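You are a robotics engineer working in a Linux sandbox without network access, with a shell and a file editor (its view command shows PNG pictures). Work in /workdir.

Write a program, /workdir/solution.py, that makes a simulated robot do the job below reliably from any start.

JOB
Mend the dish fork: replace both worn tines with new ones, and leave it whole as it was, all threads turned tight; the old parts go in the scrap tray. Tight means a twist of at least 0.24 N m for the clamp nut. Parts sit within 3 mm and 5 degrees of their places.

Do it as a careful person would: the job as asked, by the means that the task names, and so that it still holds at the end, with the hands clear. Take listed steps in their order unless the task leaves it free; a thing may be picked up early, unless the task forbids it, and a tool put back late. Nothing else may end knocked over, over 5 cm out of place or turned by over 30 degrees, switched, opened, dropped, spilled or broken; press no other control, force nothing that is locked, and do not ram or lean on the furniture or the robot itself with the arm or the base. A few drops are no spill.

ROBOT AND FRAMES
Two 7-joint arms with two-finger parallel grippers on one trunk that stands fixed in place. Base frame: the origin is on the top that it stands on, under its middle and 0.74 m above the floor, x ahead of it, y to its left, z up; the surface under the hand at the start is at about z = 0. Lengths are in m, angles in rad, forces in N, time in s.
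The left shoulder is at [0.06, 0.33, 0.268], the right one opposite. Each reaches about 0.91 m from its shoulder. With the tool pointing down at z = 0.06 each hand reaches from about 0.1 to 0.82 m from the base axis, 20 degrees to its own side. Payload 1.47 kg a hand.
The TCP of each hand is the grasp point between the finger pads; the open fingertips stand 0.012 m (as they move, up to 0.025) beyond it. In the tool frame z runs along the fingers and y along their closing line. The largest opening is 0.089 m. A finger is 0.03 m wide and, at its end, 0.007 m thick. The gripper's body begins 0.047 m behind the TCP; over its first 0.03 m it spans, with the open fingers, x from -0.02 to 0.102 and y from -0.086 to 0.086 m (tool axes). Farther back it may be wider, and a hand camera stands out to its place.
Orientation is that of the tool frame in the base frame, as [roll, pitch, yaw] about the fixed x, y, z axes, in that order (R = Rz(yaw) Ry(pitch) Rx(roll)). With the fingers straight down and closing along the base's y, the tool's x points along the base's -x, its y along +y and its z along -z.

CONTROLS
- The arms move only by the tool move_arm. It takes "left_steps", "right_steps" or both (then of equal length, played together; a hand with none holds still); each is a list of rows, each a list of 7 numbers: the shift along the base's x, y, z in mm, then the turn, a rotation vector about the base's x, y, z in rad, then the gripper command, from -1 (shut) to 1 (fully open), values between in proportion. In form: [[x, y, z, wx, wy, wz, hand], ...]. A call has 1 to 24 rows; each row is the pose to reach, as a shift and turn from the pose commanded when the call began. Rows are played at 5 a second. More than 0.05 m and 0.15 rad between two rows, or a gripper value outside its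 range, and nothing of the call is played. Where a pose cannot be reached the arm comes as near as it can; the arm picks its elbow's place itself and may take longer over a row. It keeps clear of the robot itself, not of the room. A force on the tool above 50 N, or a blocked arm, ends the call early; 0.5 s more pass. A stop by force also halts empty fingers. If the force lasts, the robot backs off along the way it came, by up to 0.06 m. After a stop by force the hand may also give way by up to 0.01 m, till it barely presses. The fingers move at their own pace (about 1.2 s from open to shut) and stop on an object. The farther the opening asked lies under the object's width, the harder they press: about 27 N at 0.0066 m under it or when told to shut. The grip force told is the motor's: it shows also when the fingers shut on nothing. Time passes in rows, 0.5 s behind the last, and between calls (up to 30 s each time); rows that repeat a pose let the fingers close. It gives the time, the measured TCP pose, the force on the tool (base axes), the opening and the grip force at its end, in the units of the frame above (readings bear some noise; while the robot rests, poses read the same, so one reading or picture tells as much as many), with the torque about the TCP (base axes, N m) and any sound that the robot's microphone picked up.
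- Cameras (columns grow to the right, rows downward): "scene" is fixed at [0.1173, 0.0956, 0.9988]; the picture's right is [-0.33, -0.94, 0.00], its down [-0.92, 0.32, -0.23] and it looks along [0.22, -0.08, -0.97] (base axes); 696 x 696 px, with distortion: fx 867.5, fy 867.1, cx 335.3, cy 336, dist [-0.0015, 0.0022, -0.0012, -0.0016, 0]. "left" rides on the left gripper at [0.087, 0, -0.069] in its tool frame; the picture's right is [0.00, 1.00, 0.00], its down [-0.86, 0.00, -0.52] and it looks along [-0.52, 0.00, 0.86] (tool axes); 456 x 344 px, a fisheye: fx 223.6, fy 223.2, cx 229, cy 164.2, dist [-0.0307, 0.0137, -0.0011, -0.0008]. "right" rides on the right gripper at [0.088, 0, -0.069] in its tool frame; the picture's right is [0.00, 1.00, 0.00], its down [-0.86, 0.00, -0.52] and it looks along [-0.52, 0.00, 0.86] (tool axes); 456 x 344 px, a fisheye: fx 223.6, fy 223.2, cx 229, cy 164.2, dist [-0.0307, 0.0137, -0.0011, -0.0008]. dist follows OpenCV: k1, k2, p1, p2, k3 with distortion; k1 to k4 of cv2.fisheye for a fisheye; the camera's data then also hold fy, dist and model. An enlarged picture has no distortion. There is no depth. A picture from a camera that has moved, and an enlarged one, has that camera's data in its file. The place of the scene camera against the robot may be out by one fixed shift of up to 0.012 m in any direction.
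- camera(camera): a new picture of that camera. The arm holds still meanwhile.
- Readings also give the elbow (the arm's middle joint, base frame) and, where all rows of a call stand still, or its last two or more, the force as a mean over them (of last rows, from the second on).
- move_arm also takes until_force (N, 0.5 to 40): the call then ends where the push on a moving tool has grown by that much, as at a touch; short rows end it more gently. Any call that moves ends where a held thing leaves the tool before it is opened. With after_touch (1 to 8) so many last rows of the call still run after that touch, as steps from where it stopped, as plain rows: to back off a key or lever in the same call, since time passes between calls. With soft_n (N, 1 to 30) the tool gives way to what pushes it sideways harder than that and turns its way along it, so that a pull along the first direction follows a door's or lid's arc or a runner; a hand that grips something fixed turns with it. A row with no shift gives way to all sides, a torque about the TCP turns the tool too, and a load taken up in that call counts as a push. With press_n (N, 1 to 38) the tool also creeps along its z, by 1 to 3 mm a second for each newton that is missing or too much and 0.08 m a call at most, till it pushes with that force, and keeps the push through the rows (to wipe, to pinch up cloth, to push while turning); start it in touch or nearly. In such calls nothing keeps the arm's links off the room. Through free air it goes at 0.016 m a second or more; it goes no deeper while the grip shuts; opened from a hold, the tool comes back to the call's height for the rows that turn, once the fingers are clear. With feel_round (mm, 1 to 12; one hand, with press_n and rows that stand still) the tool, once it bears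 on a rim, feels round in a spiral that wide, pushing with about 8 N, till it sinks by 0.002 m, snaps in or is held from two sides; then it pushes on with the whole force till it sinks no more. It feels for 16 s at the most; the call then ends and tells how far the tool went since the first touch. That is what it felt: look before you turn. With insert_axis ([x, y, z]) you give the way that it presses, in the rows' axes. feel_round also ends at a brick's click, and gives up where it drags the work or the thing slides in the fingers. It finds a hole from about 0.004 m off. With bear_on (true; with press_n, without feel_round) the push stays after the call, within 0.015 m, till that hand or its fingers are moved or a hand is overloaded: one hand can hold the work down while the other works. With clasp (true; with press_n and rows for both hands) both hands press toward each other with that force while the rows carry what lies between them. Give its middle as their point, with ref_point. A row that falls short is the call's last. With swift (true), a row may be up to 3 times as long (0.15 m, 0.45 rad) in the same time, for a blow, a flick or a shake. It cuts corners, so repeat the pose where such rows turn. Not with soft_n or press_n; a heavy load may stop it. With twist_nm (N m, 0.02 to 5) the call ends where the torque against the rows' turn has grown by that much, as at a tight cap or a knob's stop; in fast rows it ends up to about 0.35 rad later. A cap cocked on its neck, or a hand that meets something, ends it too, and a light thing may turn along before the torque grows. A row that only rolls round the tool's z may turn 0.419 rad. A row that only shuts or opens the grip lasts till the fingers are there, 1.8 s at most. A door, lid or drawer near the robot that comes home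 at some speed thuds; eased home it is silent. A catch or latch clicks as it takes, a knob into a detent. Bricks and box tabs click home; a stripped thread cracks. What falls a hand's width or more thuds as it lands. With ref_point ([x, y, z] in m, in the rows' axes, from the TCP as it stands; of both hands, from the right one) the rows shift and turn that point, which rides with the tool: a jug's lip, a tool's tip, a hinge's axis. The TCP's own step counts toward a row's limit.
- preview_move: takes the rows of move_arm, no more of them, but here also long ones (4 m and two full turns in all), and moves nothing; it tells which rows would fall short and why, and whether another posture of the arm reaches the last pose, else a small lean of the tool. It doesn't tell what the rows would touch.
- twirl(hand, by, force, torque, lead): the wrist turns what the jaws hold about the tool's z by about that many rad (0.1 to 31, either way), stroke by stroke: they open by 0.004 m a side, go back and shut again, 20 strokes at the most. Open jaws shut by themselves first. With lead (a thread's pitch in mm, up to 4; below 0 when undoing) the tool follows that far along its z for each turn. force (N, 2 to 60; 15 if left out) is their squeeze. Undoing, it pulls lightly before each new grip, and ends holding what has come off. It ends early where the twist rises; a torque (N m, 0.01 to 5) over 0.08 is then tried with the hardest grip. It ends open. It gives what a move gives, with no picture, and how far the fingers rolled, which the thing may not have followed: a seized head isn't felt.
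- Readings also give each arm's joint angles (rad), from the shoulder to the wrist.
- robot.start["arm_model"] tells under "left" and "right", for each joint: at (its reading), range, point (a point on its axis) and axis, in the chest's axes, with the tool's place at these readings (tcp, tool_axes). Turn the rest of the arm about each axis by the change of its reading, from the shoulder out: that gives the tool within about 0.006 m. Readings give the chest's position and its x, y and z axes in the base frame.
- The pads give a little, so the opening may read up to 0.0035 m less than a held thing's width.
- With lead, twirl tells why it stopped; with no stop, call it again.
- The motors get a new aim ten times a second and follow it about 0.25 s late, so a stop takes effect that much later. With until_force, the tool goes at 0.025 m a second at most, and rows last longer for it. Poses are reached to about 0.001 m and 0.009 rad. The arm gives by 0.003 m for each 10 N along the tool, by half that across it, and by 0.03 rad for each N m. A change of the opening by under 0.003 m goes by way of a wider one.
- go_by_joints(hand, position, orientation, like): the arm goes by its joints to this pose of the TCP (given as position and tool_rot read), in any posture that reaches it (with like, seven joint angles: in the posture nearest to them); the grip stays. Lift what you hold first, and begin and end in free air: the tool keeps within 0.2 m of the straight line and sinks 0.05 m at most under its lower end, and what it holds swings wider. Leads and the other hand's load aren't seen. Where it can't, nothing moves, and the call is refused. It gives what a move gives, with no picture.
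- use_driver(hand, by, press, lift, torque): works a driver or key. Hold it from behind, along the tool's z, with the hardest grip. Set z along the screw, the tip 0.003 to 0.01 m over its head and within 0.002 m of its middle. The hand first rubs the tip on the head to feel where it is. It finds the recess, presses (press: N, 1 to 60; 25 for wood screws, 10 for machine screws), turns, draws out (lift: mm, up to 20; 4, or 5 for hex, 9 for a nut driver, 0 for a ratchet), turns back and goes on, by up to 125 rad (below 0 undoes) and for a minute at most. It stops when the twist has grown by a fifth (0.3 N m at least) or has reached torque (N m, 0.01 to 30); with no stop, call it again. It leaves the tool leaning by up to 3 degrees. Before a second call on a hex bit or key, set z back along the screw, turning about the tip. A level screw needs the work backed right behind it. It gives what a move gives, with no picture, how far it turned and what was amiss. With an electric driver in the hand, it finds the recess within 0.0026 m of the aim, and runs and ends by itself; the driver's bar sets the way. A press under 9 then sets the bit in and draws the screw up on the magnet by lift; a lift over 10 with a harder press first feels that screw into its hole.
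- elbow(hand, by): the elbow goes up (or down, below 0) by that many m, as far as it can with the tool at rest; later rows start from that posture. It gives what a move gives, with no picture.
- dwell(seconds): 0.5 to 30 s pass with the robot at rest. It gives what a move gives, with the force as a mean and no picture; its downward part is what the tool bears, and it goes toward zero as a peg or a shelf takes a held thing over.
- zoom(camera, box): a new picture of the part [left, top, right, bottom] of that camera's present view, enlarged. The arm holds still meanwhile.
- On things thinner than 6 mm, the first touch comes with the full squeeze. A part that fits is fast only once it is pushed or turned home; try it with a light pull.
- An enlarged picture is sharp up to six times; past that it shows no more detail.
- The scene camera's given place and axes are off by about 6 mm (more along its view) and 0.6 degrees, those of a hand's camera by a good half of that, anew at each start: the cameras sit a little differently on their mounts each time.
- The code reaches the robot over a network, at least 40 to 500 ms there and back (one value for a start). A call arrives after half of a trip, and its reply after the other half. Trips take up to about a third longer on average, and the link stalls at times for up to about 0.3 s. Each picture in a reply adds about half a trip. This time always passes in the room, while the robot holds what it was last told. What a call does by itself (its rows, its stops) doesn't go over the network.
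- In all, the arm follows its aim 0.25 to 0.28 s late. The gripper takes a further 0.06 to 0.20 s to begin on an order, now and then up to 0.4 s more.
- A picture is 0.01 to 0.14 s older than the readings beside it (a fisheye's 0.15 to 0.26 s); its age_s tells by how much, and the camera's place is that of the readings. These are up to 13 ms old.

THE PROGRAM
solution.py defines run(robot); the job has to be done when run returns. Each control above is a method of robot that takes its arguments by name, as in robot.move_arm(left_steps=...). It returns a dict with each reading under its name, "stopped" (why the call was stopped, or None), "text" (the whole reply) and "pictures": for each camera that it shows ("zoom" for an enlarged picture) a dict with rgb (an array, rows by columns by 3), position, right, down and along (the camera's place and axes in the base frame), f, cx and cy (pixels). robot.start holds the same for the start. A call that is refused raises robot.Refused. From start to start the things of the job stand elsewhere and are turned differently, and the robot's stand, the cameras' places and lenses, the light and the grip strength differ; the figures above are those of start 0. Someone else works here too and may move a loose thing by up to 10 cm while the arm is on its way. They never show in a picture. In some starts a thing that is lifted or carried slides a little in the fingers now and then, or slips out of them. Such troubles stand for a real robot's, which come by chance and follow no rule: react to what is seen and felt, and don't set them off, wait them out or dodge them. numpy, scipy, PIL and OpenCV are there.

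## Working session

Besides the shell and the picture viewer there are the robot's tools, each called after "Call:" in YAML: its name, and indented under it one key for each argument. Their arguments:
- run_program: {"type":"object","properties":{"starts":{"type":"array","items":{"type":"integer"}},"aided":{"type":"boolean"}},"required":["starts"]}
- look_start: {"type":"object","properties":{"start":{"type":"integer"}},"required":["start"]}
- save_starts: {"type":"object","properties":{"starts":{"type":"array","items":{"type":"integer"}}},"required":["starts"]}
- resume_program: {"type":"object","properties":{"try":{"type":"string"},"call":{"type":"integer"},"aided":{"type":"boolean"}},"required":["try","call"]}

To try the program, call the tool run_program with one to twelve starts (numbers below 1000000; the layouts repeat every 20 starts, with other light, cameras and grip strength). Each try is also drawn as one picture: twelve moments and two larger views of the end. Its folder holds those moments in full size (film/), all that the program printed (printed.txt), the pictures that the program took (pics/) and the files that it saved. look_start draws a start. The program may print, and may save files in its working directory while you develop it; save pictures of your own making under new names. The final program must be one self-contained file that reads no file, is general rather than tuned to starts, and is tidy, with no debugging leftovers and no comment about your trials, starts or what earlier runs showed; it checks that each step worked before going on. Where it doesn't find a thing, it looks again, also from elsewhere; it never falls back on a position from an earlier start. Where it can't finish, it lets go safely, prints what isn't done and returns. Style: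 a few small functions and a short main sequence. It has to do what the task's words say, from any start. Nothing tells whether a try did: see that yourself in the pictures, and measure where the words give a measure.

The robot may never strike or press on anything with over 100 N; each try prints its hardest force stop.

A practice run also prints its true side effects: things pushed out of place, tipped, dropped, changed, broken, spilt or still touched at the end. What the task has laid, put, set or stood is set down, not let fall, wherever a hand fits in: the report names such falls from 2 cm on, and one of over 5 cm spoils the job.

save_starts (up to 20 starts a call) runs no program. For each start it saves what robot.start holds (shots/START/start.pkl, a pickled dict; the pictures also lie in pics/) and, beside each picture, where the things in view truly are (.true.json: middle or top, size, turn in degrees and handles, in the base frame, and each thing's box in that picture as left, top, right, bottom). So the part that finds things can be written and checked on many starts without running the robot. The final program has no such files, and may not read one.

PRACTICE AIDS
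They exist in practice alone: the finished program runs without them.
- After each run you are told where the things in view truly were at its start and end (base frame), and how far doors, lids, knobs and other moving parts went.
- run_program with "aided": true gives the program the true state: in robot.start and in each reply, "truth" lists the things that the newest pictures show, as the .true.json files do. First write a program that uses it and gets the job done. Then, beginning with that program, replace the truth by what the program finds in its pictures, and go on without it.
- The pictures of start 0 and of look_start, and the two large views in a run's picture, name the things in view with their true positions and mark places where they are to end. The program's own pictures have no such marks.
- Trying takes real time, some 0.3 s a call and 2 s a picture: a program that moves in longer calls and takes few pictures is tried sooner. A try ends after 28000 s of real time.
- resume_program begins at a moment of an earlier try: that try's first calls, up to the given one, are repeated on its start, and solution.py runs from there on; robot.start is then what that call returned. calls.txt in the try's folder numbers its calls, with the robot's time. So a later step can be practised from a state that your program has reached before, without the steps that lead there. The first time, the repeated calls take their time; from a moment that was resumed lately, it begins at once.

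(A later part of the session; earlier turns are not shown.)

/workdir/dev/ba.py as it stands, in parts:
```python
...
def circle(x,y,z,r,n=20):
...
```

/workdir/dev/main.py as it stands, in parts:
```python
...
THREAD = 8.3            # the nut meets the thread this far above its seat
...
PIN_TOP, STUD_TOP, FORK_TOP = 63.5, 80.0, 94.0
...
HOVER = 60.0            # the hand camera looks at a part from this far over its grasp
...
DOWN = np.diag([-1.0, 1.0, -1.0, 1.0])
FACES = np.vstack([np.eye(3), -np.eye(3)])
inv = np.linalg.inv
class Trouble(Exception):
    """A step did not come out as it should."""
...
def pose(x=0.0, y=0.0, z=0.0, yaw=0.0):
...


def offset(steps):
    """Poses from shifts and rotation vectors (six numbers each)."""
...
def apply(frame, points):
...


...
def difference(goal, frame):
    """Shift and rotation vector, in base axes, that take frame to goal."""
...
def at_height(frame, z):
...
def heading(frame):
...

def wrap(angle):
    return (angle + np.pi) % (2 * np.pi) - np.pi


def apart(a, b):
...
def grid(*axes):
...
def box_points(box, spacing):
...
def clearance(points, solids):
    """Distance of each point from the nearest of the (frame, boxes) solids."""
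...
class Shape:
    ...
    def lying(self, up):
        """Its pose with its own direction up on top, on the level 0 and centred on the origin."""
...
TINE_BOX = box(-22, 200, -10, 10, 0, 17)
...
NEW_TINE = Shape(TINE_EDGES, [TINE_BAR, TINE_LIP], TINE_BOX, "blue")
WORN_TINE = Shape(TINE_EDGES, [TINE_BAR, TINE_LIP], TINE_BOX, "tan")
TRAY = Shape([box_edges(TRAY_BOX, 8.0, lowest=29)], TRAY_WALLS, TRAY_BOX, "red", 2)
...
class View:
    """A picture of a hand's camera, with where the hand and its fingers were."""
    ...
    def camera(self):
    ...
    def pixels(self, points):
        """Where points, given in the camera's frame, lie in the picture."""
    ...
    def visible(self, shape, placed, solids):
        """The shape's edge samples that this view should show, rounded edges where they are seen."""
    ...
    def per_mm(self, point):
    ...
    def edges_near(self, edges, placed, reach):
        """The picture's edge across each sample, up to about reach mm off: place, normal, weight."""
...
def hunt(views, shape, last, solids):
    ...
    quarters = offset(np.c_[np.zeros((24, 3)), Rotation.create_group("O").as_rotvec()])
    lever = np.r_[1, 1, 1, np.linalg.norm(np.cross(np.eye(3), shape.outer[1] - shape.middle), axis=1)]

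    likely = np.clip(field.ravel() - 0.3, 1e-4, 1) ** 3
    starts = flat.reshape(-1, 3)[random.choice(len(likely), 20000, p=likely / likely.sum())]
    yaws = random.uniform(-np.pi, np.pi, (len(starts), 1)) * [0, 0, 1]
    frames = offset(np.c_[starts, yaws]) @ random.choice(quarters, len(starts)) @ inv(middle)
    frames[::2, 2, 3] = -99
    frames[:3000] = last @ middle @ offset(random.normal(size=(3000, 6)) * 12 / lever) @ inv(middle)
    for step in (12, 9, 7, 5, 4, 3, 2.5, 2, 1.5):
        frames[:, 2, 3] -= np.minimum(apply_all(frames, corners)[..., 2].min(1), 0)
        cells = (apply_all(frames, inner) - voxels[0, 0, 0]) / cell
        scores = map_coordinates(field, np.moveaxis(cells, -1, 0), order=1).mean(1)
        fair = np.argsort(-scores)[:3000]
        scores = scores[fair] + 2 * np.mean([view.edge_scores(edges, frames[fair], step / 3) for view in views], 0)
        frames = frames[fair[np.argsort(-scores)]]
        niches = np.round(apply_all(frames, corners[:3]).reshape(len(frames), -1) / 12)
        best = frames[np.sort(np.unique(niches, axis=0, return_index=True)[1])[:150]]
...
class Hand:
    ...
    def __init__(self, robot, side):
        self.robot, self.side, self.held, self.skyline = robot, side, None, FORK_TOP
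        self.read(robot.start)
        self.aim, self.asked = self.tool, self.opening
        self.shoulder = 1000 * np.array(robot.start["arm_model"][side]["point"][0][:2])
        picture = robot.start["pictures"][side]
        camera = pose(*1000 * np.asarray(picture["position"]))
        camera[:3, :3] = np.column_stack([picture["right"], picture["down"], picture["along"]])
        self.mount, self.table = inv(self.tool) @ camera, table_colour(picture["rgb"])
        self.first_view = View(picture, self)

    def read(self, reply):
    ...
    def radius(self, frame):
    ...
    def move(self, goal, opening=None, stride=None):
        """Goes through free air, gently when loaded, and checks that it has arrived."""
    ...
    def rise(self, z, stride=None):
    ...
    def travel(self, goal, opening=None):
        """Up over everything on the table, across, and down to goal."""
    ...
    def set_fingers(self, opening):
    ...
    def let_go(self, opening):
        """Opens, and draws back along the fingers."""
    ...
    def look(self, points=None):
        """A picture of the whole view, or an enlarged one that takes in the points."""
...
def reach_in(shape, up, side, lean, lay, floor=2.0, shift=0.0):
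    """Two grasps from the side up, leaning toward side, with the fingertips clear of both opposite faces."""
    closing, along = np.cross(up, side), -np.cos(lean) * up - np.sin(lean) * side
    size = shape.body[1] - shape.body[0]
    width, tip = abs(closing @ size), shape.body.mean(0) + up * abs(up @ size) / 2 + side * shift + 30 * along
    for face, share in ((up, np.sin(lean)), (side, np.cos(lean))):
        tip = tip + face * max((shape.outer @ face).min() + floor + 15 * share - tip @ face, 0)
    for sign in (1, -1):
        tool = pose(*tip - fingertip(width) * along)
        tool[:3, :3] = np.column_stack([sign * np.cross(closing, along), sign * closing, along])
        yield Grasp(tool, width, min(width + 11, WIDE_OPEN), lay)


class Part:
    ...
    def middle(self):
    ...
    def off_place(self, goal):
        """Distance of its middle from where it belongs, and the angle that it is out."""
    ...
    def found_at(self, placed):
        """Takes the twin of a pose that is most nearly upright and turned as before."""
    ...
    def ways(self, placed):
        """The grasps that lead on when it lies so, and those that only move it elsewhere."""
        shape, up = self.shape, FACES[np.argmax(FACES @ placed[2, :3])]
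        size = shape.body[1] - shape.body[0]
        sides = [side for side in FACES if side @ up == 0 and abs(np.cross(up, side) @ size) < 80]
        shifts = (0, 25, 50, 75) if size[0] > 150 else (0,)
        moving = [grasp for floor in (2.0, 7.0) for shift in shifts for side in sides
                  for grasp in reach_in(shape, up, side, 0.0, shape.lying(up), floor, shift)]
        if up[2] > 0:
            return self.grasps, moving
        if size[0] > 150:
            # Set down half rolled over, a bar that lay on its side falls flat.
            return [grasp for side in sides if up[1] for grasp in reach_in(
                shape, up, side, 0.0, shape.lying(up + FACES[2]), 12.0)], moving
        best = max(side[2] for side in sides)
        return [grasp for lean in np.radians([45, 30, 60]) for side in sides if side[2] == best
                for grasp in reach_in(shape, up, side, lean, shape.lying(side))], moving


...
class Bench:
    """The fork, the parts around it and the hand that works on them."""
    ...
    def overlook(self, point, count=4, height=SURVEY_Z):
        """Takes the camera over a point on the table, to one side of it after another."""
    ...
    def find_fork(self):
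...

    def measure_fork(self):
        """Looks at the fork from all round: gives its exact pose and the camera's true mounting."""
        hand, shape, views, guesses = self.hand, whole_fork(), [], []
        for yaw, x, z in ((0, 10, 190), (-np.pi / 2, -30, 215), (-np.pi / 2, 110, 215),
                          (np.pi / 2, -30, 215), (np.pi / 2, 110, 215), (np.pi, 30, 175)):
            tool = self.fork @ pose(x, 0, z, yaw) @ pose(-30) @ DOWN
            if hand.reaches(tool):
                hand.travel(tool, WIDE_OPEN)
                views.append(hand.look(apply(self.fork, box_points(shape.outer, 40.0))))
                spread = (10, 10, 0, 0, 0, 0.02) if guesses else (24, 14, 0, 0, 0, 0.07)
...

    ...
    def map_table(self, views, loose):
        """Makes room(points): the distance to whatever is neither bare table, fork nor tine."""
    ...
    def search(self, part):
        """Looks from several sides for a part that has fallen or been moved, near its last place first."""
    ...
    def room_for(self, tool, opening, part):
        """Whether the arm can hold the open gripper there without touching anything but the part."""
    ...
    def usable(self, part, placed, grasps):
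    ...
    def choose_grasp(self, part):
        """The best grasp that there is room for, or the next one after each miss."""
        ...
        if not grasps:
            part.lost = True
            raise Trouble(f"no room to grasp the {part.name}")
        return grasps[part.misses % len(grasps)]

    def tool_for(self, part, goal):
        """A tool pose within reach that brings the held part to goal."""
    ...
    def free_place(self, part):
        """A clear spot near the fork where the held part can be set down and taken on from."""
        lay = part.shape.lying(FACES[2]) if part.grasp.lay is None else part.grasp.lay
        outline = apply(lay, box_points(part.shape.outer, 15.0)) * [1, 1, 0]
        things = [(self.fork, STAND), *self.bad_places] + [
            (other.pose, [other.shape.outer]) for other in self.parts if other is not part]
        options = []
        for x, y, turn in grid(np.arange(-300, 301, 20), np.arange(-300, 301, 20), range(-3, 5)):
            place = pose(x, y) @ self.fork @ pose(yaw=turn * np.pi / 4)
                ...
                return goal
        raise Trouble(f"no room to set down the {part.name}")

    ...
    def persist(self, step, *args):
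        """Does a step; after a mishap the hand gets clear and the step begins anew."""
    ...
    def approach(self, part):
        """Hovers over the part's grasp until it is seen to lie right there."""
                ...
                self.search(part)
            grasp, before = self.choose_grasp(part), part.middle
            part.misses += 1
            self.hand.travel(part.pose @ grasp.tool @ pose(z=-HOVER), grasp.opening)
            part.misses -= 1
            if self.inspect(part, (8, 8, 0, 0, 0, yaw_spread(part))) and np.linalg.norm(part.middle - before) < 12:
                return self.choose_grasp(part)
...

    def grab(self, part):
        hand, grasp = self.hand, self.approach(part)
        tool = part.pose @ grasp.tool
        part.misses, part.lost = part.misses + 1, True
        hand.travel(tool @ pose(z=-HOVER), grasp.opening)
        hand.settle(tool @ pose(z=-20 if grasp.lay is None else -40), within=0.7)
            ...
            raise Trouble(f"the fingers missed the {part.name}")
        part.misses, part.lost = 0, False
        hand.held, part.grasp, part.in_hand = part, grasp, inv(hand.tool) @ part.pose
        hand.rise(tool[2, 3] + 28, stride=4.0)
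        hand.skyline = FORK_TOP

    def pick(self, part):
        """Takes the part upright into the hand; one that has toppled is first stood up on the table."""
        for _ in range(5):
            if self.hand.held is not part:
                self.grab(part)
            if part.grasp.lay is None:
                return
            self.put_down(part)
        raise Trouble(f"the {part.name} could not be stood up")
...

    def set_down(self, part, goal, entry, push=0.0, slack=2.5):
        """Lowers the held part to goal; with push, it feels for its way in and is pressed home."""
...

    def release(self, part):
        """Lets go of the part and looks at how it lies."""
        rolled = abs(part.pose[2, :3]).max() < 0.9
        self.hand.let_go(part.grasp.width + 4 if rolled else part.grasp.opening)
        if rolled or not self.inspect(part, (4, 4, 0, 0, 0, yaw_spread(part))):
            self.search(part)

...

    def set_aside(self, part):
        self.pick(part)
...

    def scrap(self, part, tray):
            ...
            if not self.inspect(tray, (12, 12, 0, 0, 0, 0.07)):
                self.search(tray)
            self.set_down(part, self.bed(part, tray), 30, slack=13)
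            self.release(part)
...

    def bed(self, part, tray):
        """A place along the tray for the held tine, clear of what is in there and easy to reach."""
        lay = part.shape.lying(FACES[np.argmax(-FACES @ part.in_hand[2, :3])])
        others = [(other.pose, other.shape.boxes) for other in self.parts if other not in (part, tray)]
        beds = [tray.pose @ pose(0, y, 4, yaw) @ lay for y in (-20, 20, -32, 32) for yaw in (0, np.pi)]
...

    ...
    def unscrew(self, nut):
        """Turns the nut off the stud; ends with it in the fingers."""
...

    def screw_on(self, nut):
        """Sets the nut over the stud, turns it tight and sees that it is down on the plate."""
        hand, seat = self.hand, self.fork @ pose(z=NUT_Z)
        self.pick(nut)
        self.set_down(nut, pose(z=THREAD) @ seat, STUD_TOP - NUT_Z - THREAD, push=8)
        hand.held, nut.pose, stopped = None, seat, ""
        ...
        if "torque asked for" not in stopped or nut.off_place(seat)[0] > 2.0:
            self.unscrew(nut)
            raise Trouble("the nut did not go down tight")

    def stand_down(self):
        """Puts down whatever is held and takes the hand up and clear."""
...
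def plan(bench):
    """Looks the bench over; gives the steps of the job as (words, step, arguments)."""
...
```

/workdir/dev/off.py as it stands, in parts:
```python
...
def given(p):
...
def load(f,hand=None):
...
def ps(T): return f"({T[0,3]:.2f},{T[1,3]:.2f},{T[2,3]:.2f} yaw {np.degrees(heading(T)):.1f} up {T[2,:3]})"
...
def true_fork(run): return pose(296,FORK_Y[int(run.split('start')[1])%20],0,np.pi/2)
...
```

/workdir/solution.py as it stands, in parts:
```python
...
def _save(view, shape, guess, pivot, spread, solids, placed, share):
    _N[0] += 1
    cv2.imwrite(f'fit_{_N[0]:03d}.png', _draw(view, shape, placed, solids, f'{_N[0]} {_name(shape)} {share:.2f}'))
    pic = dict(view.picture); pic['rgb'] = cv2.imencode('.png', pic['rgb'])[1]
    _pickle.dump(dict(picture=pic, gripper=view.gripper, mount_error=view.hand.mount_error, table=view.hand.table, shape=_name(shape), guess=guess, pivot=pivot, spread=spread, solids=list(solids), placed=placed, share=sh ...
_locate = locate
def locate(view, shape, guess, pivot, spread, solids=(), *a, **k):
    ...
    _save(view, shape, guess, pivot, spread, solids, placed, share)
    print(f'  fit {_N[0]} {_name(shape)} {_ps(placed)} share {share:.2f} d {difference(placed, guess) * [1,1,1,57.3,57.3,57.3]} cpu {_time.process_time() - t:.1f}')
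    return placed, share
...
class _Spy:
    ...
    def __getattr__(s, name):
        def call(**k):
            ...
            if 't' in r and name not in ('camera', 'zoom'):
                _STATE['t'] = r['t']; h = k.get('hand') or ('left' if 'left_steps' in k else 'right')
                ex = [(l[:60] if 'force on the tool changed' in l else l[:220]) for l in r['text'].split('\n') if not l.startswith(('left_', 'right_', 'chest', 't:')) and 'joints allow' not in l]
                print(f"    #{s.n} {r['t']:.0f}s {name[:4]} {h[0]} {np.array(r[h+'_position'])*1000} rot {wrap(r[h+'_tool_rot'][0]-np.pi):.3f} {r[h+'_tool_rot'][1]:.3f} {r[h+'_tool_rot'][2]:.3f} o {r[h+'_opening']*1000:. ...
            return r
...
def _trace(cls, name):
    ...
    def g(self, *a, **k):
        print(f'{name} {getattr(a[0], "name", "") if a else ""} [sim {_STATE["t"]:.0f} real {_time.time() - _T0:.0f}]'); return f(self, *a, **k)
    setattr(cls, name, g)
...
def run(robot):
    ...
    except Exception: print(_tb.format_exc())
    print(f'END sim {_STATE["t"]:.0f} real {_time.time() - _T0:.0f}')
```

```bash
cd /workdir; python - <<'E'
s=open('dev/main.py').read()
def rep(a,b):
    global s
    assert s.count(a)==1,(s.count(a),a); s=s.replace(a,b)
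rep('''    frames[:3000] = last @ middle @ offset(random.normal(size=(3000, 6)) * 12 / lever) @ inv(middle)
''','''    frames[:6000] = last @ middle @ offset(random.normal(size=(6000, 6)) * 12 / lever) @ inv(middle)
    frames[:6000, 2, 3] *= random.random(6000)
''')
rep('''            grasp, before = self.choose_grasp(part), part.middle
            part.misses += 1
            self.hand.travel(part.pose @ grasp.tool @ pose(z=-HOVER), grasp.opening)
            part.misses -= 1
''','''            grasp, before = self.choose_grasp(part), part.middle
            self.hand.travel(part.pose @ grasp.tool @ pose(z=-HOVER), grasp.opening)
''')
rep('''    def grab(self, part):
        hand, grasp = self.hand, self.approach(part)
        tool = part.pose @ grasp.tool
        part.misses, part.lost = part.misses + 1, True
''','''    def close_on(self, part, grasp):
        hand, tool = self.hand, part.pose @ grasp.tool
''')
rep('''        part.misses, part.lost = 0, False
        hand.held, part.grasp, part.in_hand = part, grasp, inv(hand.tool) @ part.pose
        hand.rise(tool[2, 3] + 28, stride=4.0)
        hand.skyline = FORK_TOP
''','''        hand.held, part.grasp, part.in_hand = part, grasp, inv(hand.tool) @ part.pose

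    def grab(self, part):
        """Takes the part as it lies and eases it up off its seat."""
        try:
            self.close_on(part, self.approach(part))
        except Trouble:
            part.misses, part.lost = part.misses + 1, True
            raise
        part.misses, self.hand.skyline = 0, FORK_TOP
        self.hand.rise(self.hand.aim[2, 3] + 28, stride=4.0)
''')
rep('''            part.lost = True
            raise Trouble(f"no room to grasp''','''            raise Trouble(f"no room to grasp''')
a=s.index('        options = []\n        for x, y, turn in grid'); b=s.index('        raise Trouble(f"no room to set down')
s=s[:a]+'''        for turn in np.pi / 4 * np.array([0, 2, -2, 4, 1, -1, 3, -3]):
            places = [pose(x, y) @ self.fork @ pose(yaw=turn) for x, y in grid(*[np.arange(-300, 301, 20)] * 2)]
            rooms = [(min(self.room(apply(place, outline)), 95), place) for place in places]
            for room, place in sorted(rooms, key=lambda pair: apart(pair[1], self.fork) - 2.5 * pair[0]):
                goal = place @ lay
                if (room > 25 and self.hand.radius(place) > 275
                        and clearance(apply(place, outline + [0, 0, 3]), things).min() > 38
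                        and self.room_for(self.tool_for(part, goal), part.grasp.opening, part)
                        and any(self.usable(part, goal, part.ways(goal)[0]))):
                    return goal
'''+s[b:]
rep('''                self.search(tray)
''','''                views = [hand.look() for _ in self.overlook(tray.middle, 2)]
                tray.pose = [*spot(views, TRAY, tray.middle, 300, 0), tray.pose][0]
                raise Trouble("the scrap tray has been moved")
''')
rep('''        self.pick(nut)
        self.set_down(nut,''','''        if nut.lost:
            self.search(nut)
        if hand.held is not nut and nut.off_place(seat)[0] < THREAD - 1:
            self.unscrew(nut)
        self.pick(nut)
        self.set_down(nut,''')
rep('''            self.unscrew(nut)
            raise Trouble("the nut did not go down''','''            raise Trouble("the nut did not go down''')
open('dev/main.py','w').write(s)
E
python - <<'E'
import json,glob
t=json.load(open(glob.glob('/workdir/shots/0/pics/*scene*.true.json')[0])); print(str(t)[:900])
E
cat > dev/hooks.py <<'E'


# ---- development hooks
import time as _time, pickle as _pickle, traceback as _tb
import builtins as _b
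_LOG = open('log.txt', 'w')
def print(*a): _b.print(*a, file=_LOG, flush=True)
np.set_printoptions(precision=2, suppress=True, linewidth=200)
_N = [0]; _T0 = _time.time(); _STATE = {'t': 0, 'truth': None}
def _ps(T): return f"({T[0,3]:.1f},{T[1,3]:.1f},{T[2,3]:.1f} yaw {np.degrees(heading(T)):.1f} up {T[2,:3]})"
def _name(shape): return next((k for k, v in globals().items() if v is shape), 'FORK')
def _draw(view, shape, placed, solids, tag):
    im = view.picture['rgb'][:, :, ::-1].copy()
    ed = view.visible(shape, placed, solids)
    if len(ed):
        e, nn, w = view.edges_near(ed, placed, 0.5)
        px = view.pixels(apply(inv(view.camera) @ placed, ed[:, :3]))
        for a, b, c in zip(px, e, w):
            ok = np.hypot(*(a - b)) < 0.45 * view.per_mm(placed[:3, 3]) and c > 0.1
            cv2.circle(im, tuple(np.round(a * 16).astype(int).tolist()), 14, (0, 255, 0) if ok else (0, 0, 255), -1, cv2.LINE_AA, 4)
    cv2.putText(im, tag, (3, im.shape[0] - 6), 0, 0.5, (0, 255, 255), 1)
    return im
def _pack(view):
    pic = dict(view.picture); pic['rgb'] = cv2.imencode('.png', pic['rgb'])[1]
    return dict(picture=pic, gripper=view.gripper, mount=view.hand.mount, table=view.hand.table)
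_locate = locate
def locate(view, shape, guess, pivot, spread, solids=(), *a, **k):
    t = _time.process_time(); placed, share = _locate(view, shape, guess, pivot, spread, solids, *a, **k)
    _N[0] += 1
    cv2.imwrite(f'fit_{_N[0]:03d}.jpg', _draw(view, shape, placed, solids, f'{_N[0]} {_name(shape)} {share:.2f}'))
    _pickle.dump(dict(_pack(view), shape=_name(shape), guess=guess, pivot=pivot, spread=spread, solids=list(solids), placed=placed, share=share, held=getattr(view.hand.held, 'name', None)), open(f'fit_{_N[0]:03d}.pkl', 'wb'))
    print(f'  fit {_N[0]} {_name(shape)} {_ps(placed)} share {share:.2f} d {difference(placed, guess) * [1,1,1,57.3,57.3,57.3]} cpu {_time.process_time() - t:.1f}')
    return placed, share
_hunt = hunt
def hunt(views, shape, last, solids):
    t = _time.process_time(); placed, share = _hunt(views, shape, last, solids); _N[0] += 1
    cv2.imwrite(f'hunt_{_N[0]:03d}.jpg', np.hstack([_draw(v, shape, placed, solids, f'{_N[0]} {_name(shape)} {share:.2f}') for v in views]))
    mid = apply(placed, shape.middle); truth = _STATE['truth']
    _pickle.dump(dict(views=[_pack(v) for v in views], shape=_name(shape), last=last, solids=list(solids), placed=placed, share=share, truth=truth), open(f'hunt_{_N[0]:03d}.pkl', 'wb'))
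    print(f'hunt {_N[0]} {_name(shape)} mid {mid.round(0)} up {placed[2,:3]} share {share:.2f} cpu {_time.process_time() - t:.0f}')
    return placed, share
_solve = solve_mount
def solve_mount(views, *a):
    f, s = _solve(views, *a); print('  MOUNT fork', _ps(f), round(s, 2)); return f, s
_spot = spot
def spot(views, shape, *a):
    r = _spot(views, shape, *a); print('  spot', _name(shape), [_ps(p @ pose(shape.middle[0])) for p in r]); return r
class _Spy:
    def __init__(s, robot): s._r = robot; s.start = robot.start; s.Refused = robot.Refused; s.n = 0
    def __getattr__(s, name):
        def call(**k):
            r = getattr(s._r, name)(**k); s.n += 1
            if r.get('truth'): _STATE['truth'] = r['truth']
            if 't' in r and name not in ('camera', 'zoom'):
                _STATE['t'] = r['t']; h = k.get('hand') or ('left' if 'left_steps' in k else 'right')
                ex = [(l[:60] if 'force on the tool changed' in l else l[:220]) for l in r['text'].split('\n') if not l.startswith(('left_', 'right_', 'chest', 't:', 'truth')) and 'joints allow' not in l]
                print(f"    #{s.n} {r['t']:.0f}s {name[:4]} {h[0]} {np.array(r[h+'_position'])*1000} rot {wrap(r[h+'_tool_rot'][0]-np.pi):.3f} {r[h+'_tool_rot'][1]:.3f} {r[h+'_tool_rot'][2]:.3f} o {r[h+'_opening']*1000:.1f} g {r[h+'_grasp_force']:.0f} F {r[h+'_contact_force']} Tz {r[h+'_torque'][2]} q {np.round(r[h+'_joint angles'],1).tolist()} ez {r[h+'_elbow'][2]:.2f}", {a: b for a, b in k.items() if 'steps' not in a and a != 'hand'} or '', ex or '')
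            return r
        return call
def _trace(cls, name):
    f = getattr(cls, name)
    def g(self, *a, **k):
        print(f'{name} {getattr(a[0], "name", "") if a else ""} [sim {_STATE["t"]:.0f} real {_time.time() - _T0:.0f}]'); r = f(self, *a, **k)
        if name == 'set_down': print(f'  down {a[0].name} short {(self.hand.tool @ a[0].in_hand)[2,3] - a[1][2,3]:.1f}')
        if name == 'fit': d, an = a[0].off_place(a[1]); print(f'OK {a[0].name} {d:.1f} {np.degrees(an):.1f}')
        if name == 'screw_on': print(f'OK nut z {a[0].pose[2,3]:.1f}')
        if name == 'close_on' and a[1].lay is not None: print(f'WAY {a[0].name} up {a[0].pose[2,:3].round(1)} to {a[1].lay[2,:3].round(1)} tool {self.hand.tool[2,:3].round(1)}')
        return r
    setattr(cls, name, g)
for _n in ('measure_fork', 'survey', 'close_on', 'set_down', 'search', 'unscrew', 'screw_on', 'set_aside', 'scrap', 'fit'):
    _trace(Bench, _n)
_ti = Trouble.__init__
def _tinit(self, *a):
    _ti(self, *a)
    _N[0] += 1; print('TROUBLE', _N[0], *a)
    for c in ('left', 'scene'): cv2.imwrite(f'trouble_{_N[0]:03d}_{c}.jpg', _STATE['robot'].camera(camera=c)['pictures'][c]['rgb'][:, :, ::-1])
Trouble.__init__ = _tinit
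_run = run
def run(robot):
    _STATE['robot'] = _Spy(robot)
    try: globals().get('_scenario', _run)(_STATE['robot'])
    except Exception: print(_tb.format_exc())
    print(f'END sim {_STATE["t"]:.0f} real {_time.time() - _T0:.0f}')
E
cat > dev/dropper.py <<'E'


def _scenario(robot):
    rng = np.random.default_rng(); bench = Bench(robot); hand = bench.hand
    steps = plan(bench)
    for step in steps[:4]: bench.persist(*step[1:])
    hood, nut, plate, w1, w2, n1, n2, tray = bench.parts
    for part in (w1, hood, nut, n1, plate, hood, nut):
        try:
            bench.persist(bench.pick, part)
            over = rng.random() < 0.4
            if over: goal = bench.fork @ pose(rng.uniform(-40, 60), rng.uniform(-45, 45), 0, rng.uniform(-0.6, 0.6))
            else: goal = bench.free_place(part) @ pose(yaw=rng.uniform(-0.6, 0.6))
            tool = bench.tool_for(part, at_height(goal, 114))
            long = part.shape in (NEW_TINE, WORN_TINE)
            tilt = [0, 0] if over else [rng.choice([-1, 1]) * rng.uniform(0.5, 0.9), 0 if long else rng.uniform(-0.5, 0.5)]
            hand.travel(tool); hand.move(tool @ offset([0, 0, 0, *tilt, 0]))
            print('DROP', part.name, 'over' if over else np.round(tilt, 1))
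            try: hand.set_fingers(min(part.grasp.width + 30, 89))
            except Trouble: pass
            hand.move(tool)
            bench.persist(*((bench.scrap, part, tray) if part is w1 else (bench.set_aside, part)))
            print('OK recovered', part.name)
        except Trouble as e:
            print('FAILED', part.name, e)
            if hand.held: bench.stand_down()
    bench.stand_down()
E
cat > dev/sum.sh <<'E'
#!/bin/bash
for d in $(ls -dv /workdir/runs/$1_*); do echo "== $(basename $d) $(grep -h MOUNT $d/log.txt | cut -c14-40)"; grep -hE "^(TROUBLE|END|OK|WAY|DROP|FAILED|Stopped|hunt)|crack|Error" $d/log.txt | sed -E 's/ rot .* ez [0-9.]+//; s/TROUBLE/T/; s/ +/ /g; s/\[ /[/g; s/\. / /g; s/\.\]/]/g; s/-0([] ])/0\1/g; s/ the / /g; s/ share//; s/ cpu [0-9]+//' | cut -c1-${2:-120} | tr '\n' '|' ; echo; done
E
cat dev/main.py dev/hooks.py > solution.py
```

```text
{'time_s': 0.0, 'things': [{'name': 'new tine', 'centre': [0.381, 0.048, 0.009], 'size': [0.222, 0.02, 0.017], 'yaw': -82.0, 'tilt': 0, 'foot_top_z': [0.0, 0.017], 'box': [200, 260, 376, 363]}, {'name': 'new tine', 'centre': [0.437, 0.018, 0.009], 'size': [0.222, 0.02, 0.017], 'yaw': 87.0, 'tilt': 0, 'foot_top_z': [0.0, 0.017], 'box': [205, 223, 389, 294]}, {'name': 'fork hood', 'centre': [0.296, -0.1, 0.065], 'size': [0.055, 0.091, 0.056], 'yaw': -90.0, 'tilt': 0, 'foot_top_z': [0.037, 0.093], 'box': [400, 271, 481, 373]}, {'name': 'worn tine', 'centre': [0.27, -0.011, 0.053], 'size': [0.222, 0.02, 0.017], 'yaw': -90.0, 'tilt': 0, 'foot_top_z': [0.045, 0.062], 'box': [273, 346, 428, 417]}, {'name': 'worn tine', 'centre': [0.322, -0.011, 0.053], 'size': [0.222, 0.02, 0.017], 'yaw': -90.0, 'tilt': 0, 'foot_top_z': [0.045, 0.062], 'box': [257, 303, 411, 373]}, {'name': 'scrap tray', 'top':
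```

```bash
cd /workdir/dev; cat > t2.py <<'E'
from off import *
import time
class R: pass
r=R(); r.start=pickle.load(open('../shots/6/start.pkl','rb'))
b=Bench(r); t=time.time(); b.find_fork(); print(ps(b.fork),time.time()-t)
b.fork=true_fork('start6'); b.map_table([b.hand.first_view,b.spare.first_view],[])
b.park=b.measure_fork=lambda:None; b.spare.park=lambda:None
b.survey=lambda:([pose(367,22,0,np.radians(-82+180))@pose(-89),pose(458,48,0,np.radians(109+180))@pose(-89)],pose(330,290,0,0.3))
f=b.fork; b.find_fork=lambda:None
steps=plan(b); hood,nut,plate,w1,w2,n1,n2,tray=b.parts
def show(p,l):
    w=p.ways(p.pose); u=[list(b.usable(p,p.pose,x)) for x in w]
    print(l,p.name,[len(x) for x in w],[len(x) for x in u],end=' ')
    if u[0]+u[1]:
        g=(u[0]+u[1])[0]; print('first',g.tool[:3,3],'tool',(p.pose@g.tool)[2,:3],g.width,g.opening,None if g.lay is None else g.lay[2,:3],end=' ')
        b.hand.held=p; p.grasp=g; p.in_hand=inv(g.tool); t=time.time()
        try: print('->',ps(b.free_place(p)),round(time.time()-t,1),end='')
        except Trouble as e: print(e,round(time.time()-t,1),end='')
        b.hand.held=None
    print()
for p in (hood,): show(p,'seated')
b.parts.remove(hood); show(nut,'seated'); b.parts.remove(nut); show(plate,'seated'); b.parts.remove(plate); show(w1,'seated');  b.parts.remove(w1);b.parts.remove(w2)
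show(n1,'table'); show(n2,'table')
for p in (hood,nut,plate,n1):
    for up in ([1,0,0],[0,1,0],[0,0,-1]):
        if p is n1 and up[0]: continue
        for yaw in (0.2,1.7):
            p.found_at(pose(170,-120,0,yaw)@p.shape.lying(np.array(up,float))); show(p,f'{up} {yaw}')
E
python t2.py
```

```text
(303.33,-98.95,0.00 yaw 91.7 up [0. 0. 1.]) 2.7724249362945557
seated hood [2, 8] [2, 0] first [ 0.   0.  52.8] tool [ 0.  0. -1.] 55 72 None -> (336.00,-280.00,0.00 yaw 90.0 up [0. 0. 1.]) 0.3
seated nut [12, 16] [11, 16] first [ 0.    0.   27.61] tool [ 0.  0. -1.] 31 48 None -> (316.00,-260.00,0.00 yaw 90.0 up [0. 0. 1.]) 0.3
seated clamp plate [2, 16] [2, 8] first [ 0.    0.   18.23] tool [ 0.  0. -1.] 76 89.0 None -> (336.00,-260.00,0.00 yaw 90.0 up [0. 0. 1.]) 0.3
seated worn tine [27, 32] [27, 28] first [70.    0.   26.49] tool [ 0.  0. -1.] 20 33 None -> (445.00,-260.00,0.00 yaw 180.0 up [0. 0. 1.]) 0.7
table new tine [27, 32] [6, 18] first [56.    0.   26.49] tool [ 0.  0. -1.] 20 27 None -> (436.00,-269.00,0.00 yaw 90.0 up [0. 0. 1.]) 0.3
table new tine [27, 32] [27, 32] first [70.    0.   26.49] tool [ 0.  0. -1.] 20 33 None -> (445.00,-260.00,0.00 yaw 180.0 up [0. 0. 1.]) 0.6
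[1, 0, 0] 0.2 hood [12, 8] [0, 4] first [21.92  0.   39.  ] tool [ 0.  0. -1.] 34.0 45.0 [1. 0. 0.] -> (456.00,-132.00,27.50 yaw 90.0 up [1. 0. 0.]) 0.4
[1, 0, 0] 1.7 hood [12, 8] [0, 8] first [21.92  0.   39.  ] tool [ 0.  0. -1.] 34.0 45.0 [1. 0. 0.] -> (456.00,-132.00,27.50 yaw 90.0 up [1. 0. 0.]) 0.4
[0, 1, 0] 0.2 hood [6, 16] [0, 12] first [ 0.  37.3 39. ] tool [ 0.  0. -1.] 55.0 66.0 [0. 1. 0.] -> (336.00,-308.00,45.50 yaw 180.0 up [0. 1. 0.]) 1.1
[0, 1, 0] 1.7 hood [6, 16] [1, 12] first [ 0.   38.39 34.9 ] tool [-0.5   0.   -0.87] 55.0 66.0 [0. 0. 1.] no room to set down the hood 6.3
[0, 0, -1] 0.2 hood [12, 8] [0, 4] first [ 0.   0.  30.2] tool [-0.  0. -1.] 55.0 66.0 [ 0.  0. -1.] -> (456.00,-200.00,56.00 yaw -90.0 up [ 0.  0. -1.]) 0.5
[0, 0, -1] 1.7 hood [12, 8] [0, 8] first [ 0.   0.  30.2] tool [-0.  0. -1.] 55.0 66.0 [ 0.  0. -1.] -> (456.00,-200.00,56.00 yaw -90.0 up [ 0.  0. -1.]) 0.5
[1, 0, 0] 0.2 nut [6, 16] [0, 12] first [ -6.5  -16.46  11.  ] tool [-0.  0. -1.] 14.0 25.0 [ 0. -1.  0.] -> (445.00,-200.00,15.50 yaw 90.0 up [ 0. -1.  0.]) 0.5
[1, 0, 0] 1.7 nut [6, 16] [0, 12] first [  0.   -16.11  22.  ] tool [ 0.  0. -1.] 31.0 42.0 [ 0. -1.  0.] -> (445.00,-200.00,15.50 yaw 90.0 up [ 0. -1.  0.]) 0.4
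[0, 1, 0] 0.2 nut [6, 16] [0, 12] first [  0.   -16.11  22.  ] tool [ 0.  0. -1.] 31.0 42.0 [ 0. -1.  0.] -> (445.00,-200.00,15.50 yaw 90.0 up [ 0. -1.  0.]) 0.4
[0, 1, 0] 1.7 nut [6, 16] [0, 12] first [  6.5  -16.46  11.  ] tool [ 0. -0. -1.] 14.0 25.0 [ 0. -1.  0.] -> (445.00,-200.00,15.50 yaw 90.0 up [ 0. -1.  0.]) 0.4
[0, 0, -1] 0.2 nut [24, 16] [0, 12] first [  6.5    0.   -13.61] tool [-0.  0. -1.] 31.0 42.0 [ 0.  0. -1.] -> (436.00,-200.00,18.00 yaw -90.0 up [ 0.  0. -1.]) 0.6
[0, 0, -1] 1.7 nut [24, 16] [0, 12] first [  6.5    0.   -13.61] tool [ 0.  0. -1.] 31.0 42.0 [ 0.  0. -1.] -> (436.00,-200.00,18.00 yaw -90.0 up [ 0.  0. -1.]) 0.6
[1, 0, 0] 0.2 clamp plate [6, 16] [0, 12] first [15.85  0.    5.  ] tool [ 0.  0. -1.] 10.0 21.0 [1. 0. 0.] -> (256.00,125.00,21.00 yaw 90.0 up [1. 0. 0.]) 0.9
[1, 0, 0] 1.7 clamp plate [6, 16] [0, 12] first [ 7.73  0.   22.  ] tool [ 0.  0. -1.] 76.0 87.0 [1. 0. 0.] -> (256.00,125.00,21.00 yaw 90.0 up [1. 0. 0.]) 0.7
[0, 1, 0] 0.2 clamp plate [6, 16] [0, 12] first [ 0.   31.67 22.  ] tool [ 0.  0. -1.] 42.0 53.0 [0. 1. 0.] -> (231.00,-260.00,38.00 yaw 90.0 up [0. 1. 0.]) 1.3
[0, 1, 0] 1.7 clamp plate [6, 16] [0, 12] first [-1.   32.85  5.  ] tool [ 0. -0. -1.] 10.0 21.0 [0. 1. 0.] -> (231.00,-260.00,38.00 yaw 90.0 up [0. 1. 0.]) 1.5
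[0, 0, -1] 0.2 clamp plate [2, 16] [2, 12] first [ 0.    0.   18.23] tool [-0.  0. -1.] 76 89.0 None -> (376.00,-260.00,0.00 yaw 90.0 up [0. 0. 1.]) 0.2
[0, 0, -1] 1.7 clamp plate [2, 16] [1, 12] first [ 0.    0.   18.23] tool [ 0. -0. -1.] 76 89.0 None -> (336.00,-260.00,0.00 yaw 90.0 up [0. 0. 1.]) 0.2
[0, 1, 0] 0.2 new tine [4, 32] [4, 24] first [89.   26.92  6.  ] tool [ 0. -0. -1.] 12.0 23.0 [0.   0.71 0.71] no room to set down the new tine 2.0
[0, 1, 0] 1.7 new tine [4, 32] [2, 16] first [89.   26.92  6.  ] tool [ 0. -0. -1.] 12.0 23.0 [0.   0.71 0.71] no room to set down the new tine 2.1
[0, 0, -1] 0.2 new tine [0, 32] [0, 24] first [89.    0.   -9.99] tool [-0.  0. -1.] 20.0 31.0 [ 0.  0. -1.] no room to set down the new tine 3.3
[0, 0, -1] 1.7 new tine [0, 32] [0, 16] first [89.    0.   -9.99] tool [ 0.  0. -1.] 20.0 31.0 [ 0.  0. -1.] no room to set down the new tine 3.1
```

```bash
cd /workdir; python - <<'E'
s=open('dev/main.py').read()
def rep(a,b):
    global s
    assert s.count(a)==1,(s.count(a),a); s=s.replace(a,b)
rep('''    for face, share in ((up, np.sin(lean)), (side, np.cos(lean))):
''','''    for face, share in [(up, np.sin(lean))] + [(side, np.cos(lean))] * int(lean > 0):
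''')
rep('''shape.lying(up + FACES[2]), 12.0)]''','''shape.lying(0.95 * up + FACES[2]), 12.0)]''')
rep('''        shape, up = self.shape, FACES[np.argmax(FACES @ placed[2, :3])]
''','''        shape, up = self.shape, face_up(placed)
''')
rep('''        lay = part.shape.lying(FACES[np.argmax(-FACES @ part.in_hand[2, :3])])
''','''        lay = part.shape.lying(face_up(DOWN @ part.in_hand))
''')
rep('''def wrap(angle):''','''def face_up(frame):
    """The axis of a frame that points most nearly up."""
    return FACES[np.argmax(FACES @ frame[2, :3])]


def wrap(angle):''')
rep('''                goal = place @ lay
''','''                goal, rest = place @ lay, place @ flat
''')
rep('''any(self.usable(part, goal, part.ways(goal)[0]))''','''any(self.usable(part, rest, onward))''')
rep('''        outline = apply(lay, box_points(part.shape.outer, 15.0)) * [1, 1, 0]
''','''        flat = part.shape.lying(face_up(lay))
        outline, onward = apply(flat, box_points(part.shape.outer, 15.0)) * [1, 1, 0], part.ways(flat)[0]
''')
open('dev/main.py','w').write(s)
t=open('dev/t2.py').read()
t=t.replace("b.map_table([b.hand.first_view,b.spare.first_view],[])","""import json
vs=[]
for f in sorted(glob.glob('../runs/014_start6/pics/*_left.json'))[1:4]:
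    p=json.load(open(f)); p['rgb']=cv2.imread(f[:-4]+'png')[:,:,::-1]; v=View(p,b.hand); v.tool=given(p)@inv(b.hand.mount); vs.append(v); print(f,v.tool[:3,3])
b.map_table(vs,[(pose(367,22,0,np.radians(-82+180))@pose(-89),[TINE_BOX]),(pose(458,48,0,np.radians(109+180))@pose(-89),[TINE_BOX])])
cv2.imwrite('../tmp/a.png',cv2.resize(np.array([[b.room(np.array([[x,y,0.]])) for y in range(400,-600,-10)] for x in range(700,-100,-10)]).clip(0,127).astype(np.uint8)*2,None,fx=6,fy=6))""").replace("; b.map","\nb.map").replace("'start6'); import","'start6')\nimport")
open('dev/t2.py','w').write(t)
E
ls runs/014_start6/pics | head -20 | tr '\n' ' '; cd dev; python t2.py
```

```text
000_left.json 000_left.png 000_right.json 000_right.png 000_scene.json 000_scene.png 008_zoom.json 008_zoom.png 011_zoom.json 011_zoom.png 014_zoom.json 014_zoom.png 019_zoom.json 019_zoom.png 023_zoom.json 023_zoom.png 026_zoom.json 026_zoom.png 030_left.json 030_left.png (303.33,-98.95,0.00 yaw 91.7 up [0. 0. 1.]) 2.677924633026123
../runs/014_start6/pics/030_left.json [ 295.58 -120.99  291.12]
../runs/014_start6/pics/034_left.json [297.88  99.19 290.03]
../runs/014_start6/pics/166_left.json [374.18 -13.4   86.53]
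seated hood [2, 8] [2, 0] first [ 0.   0.  52.8] tool [ 0.  0. -1.] 55 72 None -> (136.00,-160.00,0.00 yaw 90.0 up [0. 0. 1.]) 0.4
seated nut [12, 16] [11, 16] first [ 0.    0.   27.61] tool [ 0.  0. -1.] 31 48 None -> (176.00,-100.00,0.00 yaw 90.0 up [0. 0. 1.]) 0.3
seated clamp plate [2, 16] [2, 8] first [ 0.    0.   18.23] tool [ 0.  0. -1.] 76 89.0 None -> (156.00,-100.00,0.00 yaw 90.0 up [0. 0. 1.]) 0.3
seated worn tine [27, 32] [27, 28] first [70.    0.   26.49] tool [ 0.  0. -1.] 20 33 None -> (176.00,-169.00,0.00 yaw 90.0 up [0. 0. 1.]) 0.2
table new tine [27, 32] [6, 18] first [56.    0.   26.49] tool [ 0.  0. -1.] 20 27 None -> (176.00,-169.00,0.00 yaw 90.0 up [0. 0. 1.]) 0.2
table new tine [27, 32] [27, 32] first [70.    0.   26.49] tool [ 0.  0. -1.] 20 33 None -> (176.00,-169.00,0.00 yaw 90.0 up [0. 0. 1.]) 0.2
[1, 0, 0] 0.2 hood [12, 8] [3, 4] first [24.71 -4.84 39.  ] tool [ 0.87  0.   -0.5 ] 34.0 45.0 [0. 1. 0.] -> (148.00,-80.00,45.50 yaw 90.0 up [0. 1. 0.]) 0.3
[1, 0, 0] 1.7 hood [12, 8] [1, 8] first [22.66 -2.79 39.  ] tool [-0.5  -0.   -0.87] 34.0 45.0 [0. 1. 0.] -> (148.00,-80.00,45.50 yaw 90.0 up [0. 1. 0.]) 0.2
[0, 1, 0] 0.2 hood [6, 16] [1, 12] first [ 0.   38.39 34.9 ] tool [-0.5   0.   -0.87] 55.0 66.0 [0. 0. 1.] -> (156.00,-140.00,0.00 yaw 180.0 up [0. 0. 1.]) 1.0
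[0, 1, 0] 1.7 hood [6, 16] [2, 12] first [ 0.   38.39 34.9 ] tool [-0.5   0.   -0.87] 55.0 66.0 [0. 0. 1.] -> (156.00,-140.00,0.00 yaw 180.0 up [0. 0. 1.]) 1.2
[0, 0, -1] 0.2 hood [12, 8] [3, 4] first [ 0.    7.11 26.1 ] tool [ 0.87  0.   -0.5 ] 55.0 66.0 [ 0. -1.  0.] -> (184.00,-200.00,45.50 yaw 90.0 up [ 0. -1.  0.]) 0.7
[0, 0, -1] 1.7 hood [12, 8] [1, 8] first [ 0.    4.1  27.62] tool [-0.5  -0.   -0.87] 55.0 66.0 [ 0. -1.  0.] -> (176.00,-52.00,45.50 yaw 180.0 up [ 0. -1.  0.]) 1.9
[1, 0, 0] 0.2 nut [6, 16] [1, 12] first [  0.   -15.32  27.3 ] tool [-0.5   0.   -0.87] 31.0 42.0 [0. 0. 1.] -> (136.00,-40.00,0.00 yaw 90.0 up [0. 0. 1.]) 0.6
[1, 0, 0] 1.7 nut [6, 16] [1, 12] first [  0.   -15.32  27.3 ] tool [-0.5   0.   -0.87] 31.0 42.0 [0. 0. 1.] -> (136.00,-40.00,0.00 yaw 90.0 up [0. 0. 1.]) 0.7
[0, 1, 0] 0.2 nut [6, 16] [0, 12] first [  0.   -11.11  11.  ] tool [ 0.  0. -1.] 31.0 42.0 [ 0. -1.  0.] -> (185.00,-140.00,15.50 yaw 90.0 up [ 0. -1.  0.]) 0.3
[0, 1, 0] 1.7 nut [6, 16] [0, 12] first [  0.   -11.46  11.  ] tool [ 0. -0. -1.] 14.0 25.0 [ 0. -1.  0.] -> (185.00,-140.00,15.50 yaw 90.0 up [ 0. -1.  0.]) 0.4
[0, 0, -1] 0.2 nut [24, 16] [3, 12] first [ 11.8    0.   -12.82] tool [-0.5   0.   -0.87] 31.0 42.0 [1. 0. 0.] -> (176.00,-91.00,15.50 yaw 90.0 up [1. 0. 0.]) 0.2
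[0, 0, -1] 1.7 nut [24, 16] [3, 12] first [ 11.8    0.   -12.82] tool [-0.5   0.   -0.87] 31.0 42.0 [1. 0. 0.] -> (176.00,-91.00,15.50 yaw 90.0 up [1. 0. 0.]) 0.2
[1, 0, 0] 0.2 clamp plate [6, 16] [1, 12] first [ 9.51  0.   23.36] tool [-0.5   0.   -0.87] 76.0 87.0 [0. 0. 1.] -> (156.00,-100.00,0.00 yaw 90.0 up [0. 0. 1.]) 0.3
[1, 0, 0] 1.7 clamp plate [6, 16] [0, 12] first [7.73 0.   5.  ] tool [ 0.  0. -1.] 76.0 87.0 [1. 0. 0.] -> (156.00,-115.00,21.00 yaw 90.0 up [1. 0. 0.]) 0.3
[0, 1, 0] 0.2 clamp plate [6, 16] [0, 12] first [ 0.   31.67  5.  ] tool [ 0.  0. -1.] 42.0 53.0 [0. 1. 0.] -> (191.00,-80.00,38.00 yaw 90.0 up [0. 1. 0.]) 0.3
[0, 1, 0] 1.7 clamp plate [6, 16] [0, 12] first [ 0.   32.85  5.  ] tool [ 0. -0. -1.] 10.0 21.0 [0. 1. 0.] -> (191.00,-80.00,38.00 yaw 90.0 up [0. 1. 0.]) 0.3
[0, 0, -1] 0.2 clamp plate [2, 16] [2, 12] first [ 0.    0.   18.23] tool [-0.  0. -1.] 76 89.0 None -> (156.00,-100.00,0.00 yaw 90.0 up [0. 0. 1.]) 0.3
[0, 0, -1] 1.7 clamp plate [2, 16] [1, 12] first [ 0.    0.   18.23] tool [ 0. -0. -1.] 76 89.0 None -> (156.00,-100.00,0.00 yaw 90.0 up [0. 0. 1.]) 0.3
[0, 1, 0] 0.2 new tine [4, 32] [4, 24] first [89.   26.92  6.  ] tool [ 0. -0. -1.] 12.0 23.0 [0.   0.69 0.72] no room to set down the new tine 2.5
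[0, 1, 0] 1.7 new tine [4, 32] [2, 16] first [89.   26.92  6.  ] tool [ 0. -0. -1.] 12.0 23.0 [0.   0.69 0.72] no room to set down the new tine 2.8
[0, 0, -1] 0.2 new tine [0, 32] [0, 24] first [89.    0.   -9.99] tool [-0.  0. -1.] 20.0 31.0 [ 0.  0. -1.] no room to set down the new tine 4.5
[0, 0, -1] 1.7 new tine [0, 32] [0, 16] first [89.    0.   -9.99] tool [ 0.  0. -1.] 20.0 31.0 [ 0.  0. -1.] no room to set down the new tine 4.3
```

```bash
cd /workdir; python - <<'E'
s=open('dev/main.py').read()
def rep(a,b):
    global s
    assert s.count(a)==1,(s.count(a),a); s=s.replace(a,b)
rep('''            return [grasp for side in sides if up[1] for grasp in reach_in(
                shape, up, side, 0.0, shape.lying(0.95 * up + FACES[2]), 12.0)], moving''','''            return [grasp._replace(opening=grasp.width + 6) for side in sides if up[1] for grasp in reach_in(
                shape, up, side, 0.0, shape.lying(0.95 * up + FACES[2]), 12.5)], moving''')
rep('''        rolled = abs(part.pose[2, :3]).max() < 0.9
        self.hand.let_go(part.grasp.width + 4 if rolled else part.grasp.opening)
        if rolled or not self.inspect''','''        self.hand.let_go(part.grasp.opening)
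        if not self.inspect''')
open('dev/main.py','w').write(s)
E
cd dev; python t2.py | tail -4 | cut -c1-200; cd ..; cat dev/main.py dev/hooks.py > solution.py
```

```text
[0, 1, 0] 0.2 new tine [4, 32] [4, 24] first [89.   27.42  6.  ] tool [ 0. -0. -1.] 12.0 18.0 [0.   0.69 0.72] -> (430.15,-309.00,6.89 yaw 90.0 up [0.   0.69 0.72]) 0.4
[0, 1, 0] 1.7 new tine [4, 32] [2, 16] first [89.   27.42  6.  ] tool [ 0. -0. -1.] 12.0 18.0 [0.   0.69 0.72] -> (430.15,-309.00,6.89 yaw 90.0 up [0.   0.69 0.72]) 0.3
[0, 0, -1] 0.2 new tine [0, 32] [0, 24] first [89.    0.   -9.99] tool [-0.  0. -1.] 20.0 31.0 [ 0.  0. -1.] no room to set down the new tine 4.3
[0, 0, -1] 1.7 new tine [0, 32] [0, 16] first [89.    0.   -9.99] tool [ 0.  0. -1.] 20.0 31.0 [ 0.  0. -1.] no room to set down the new tine 4.4
```

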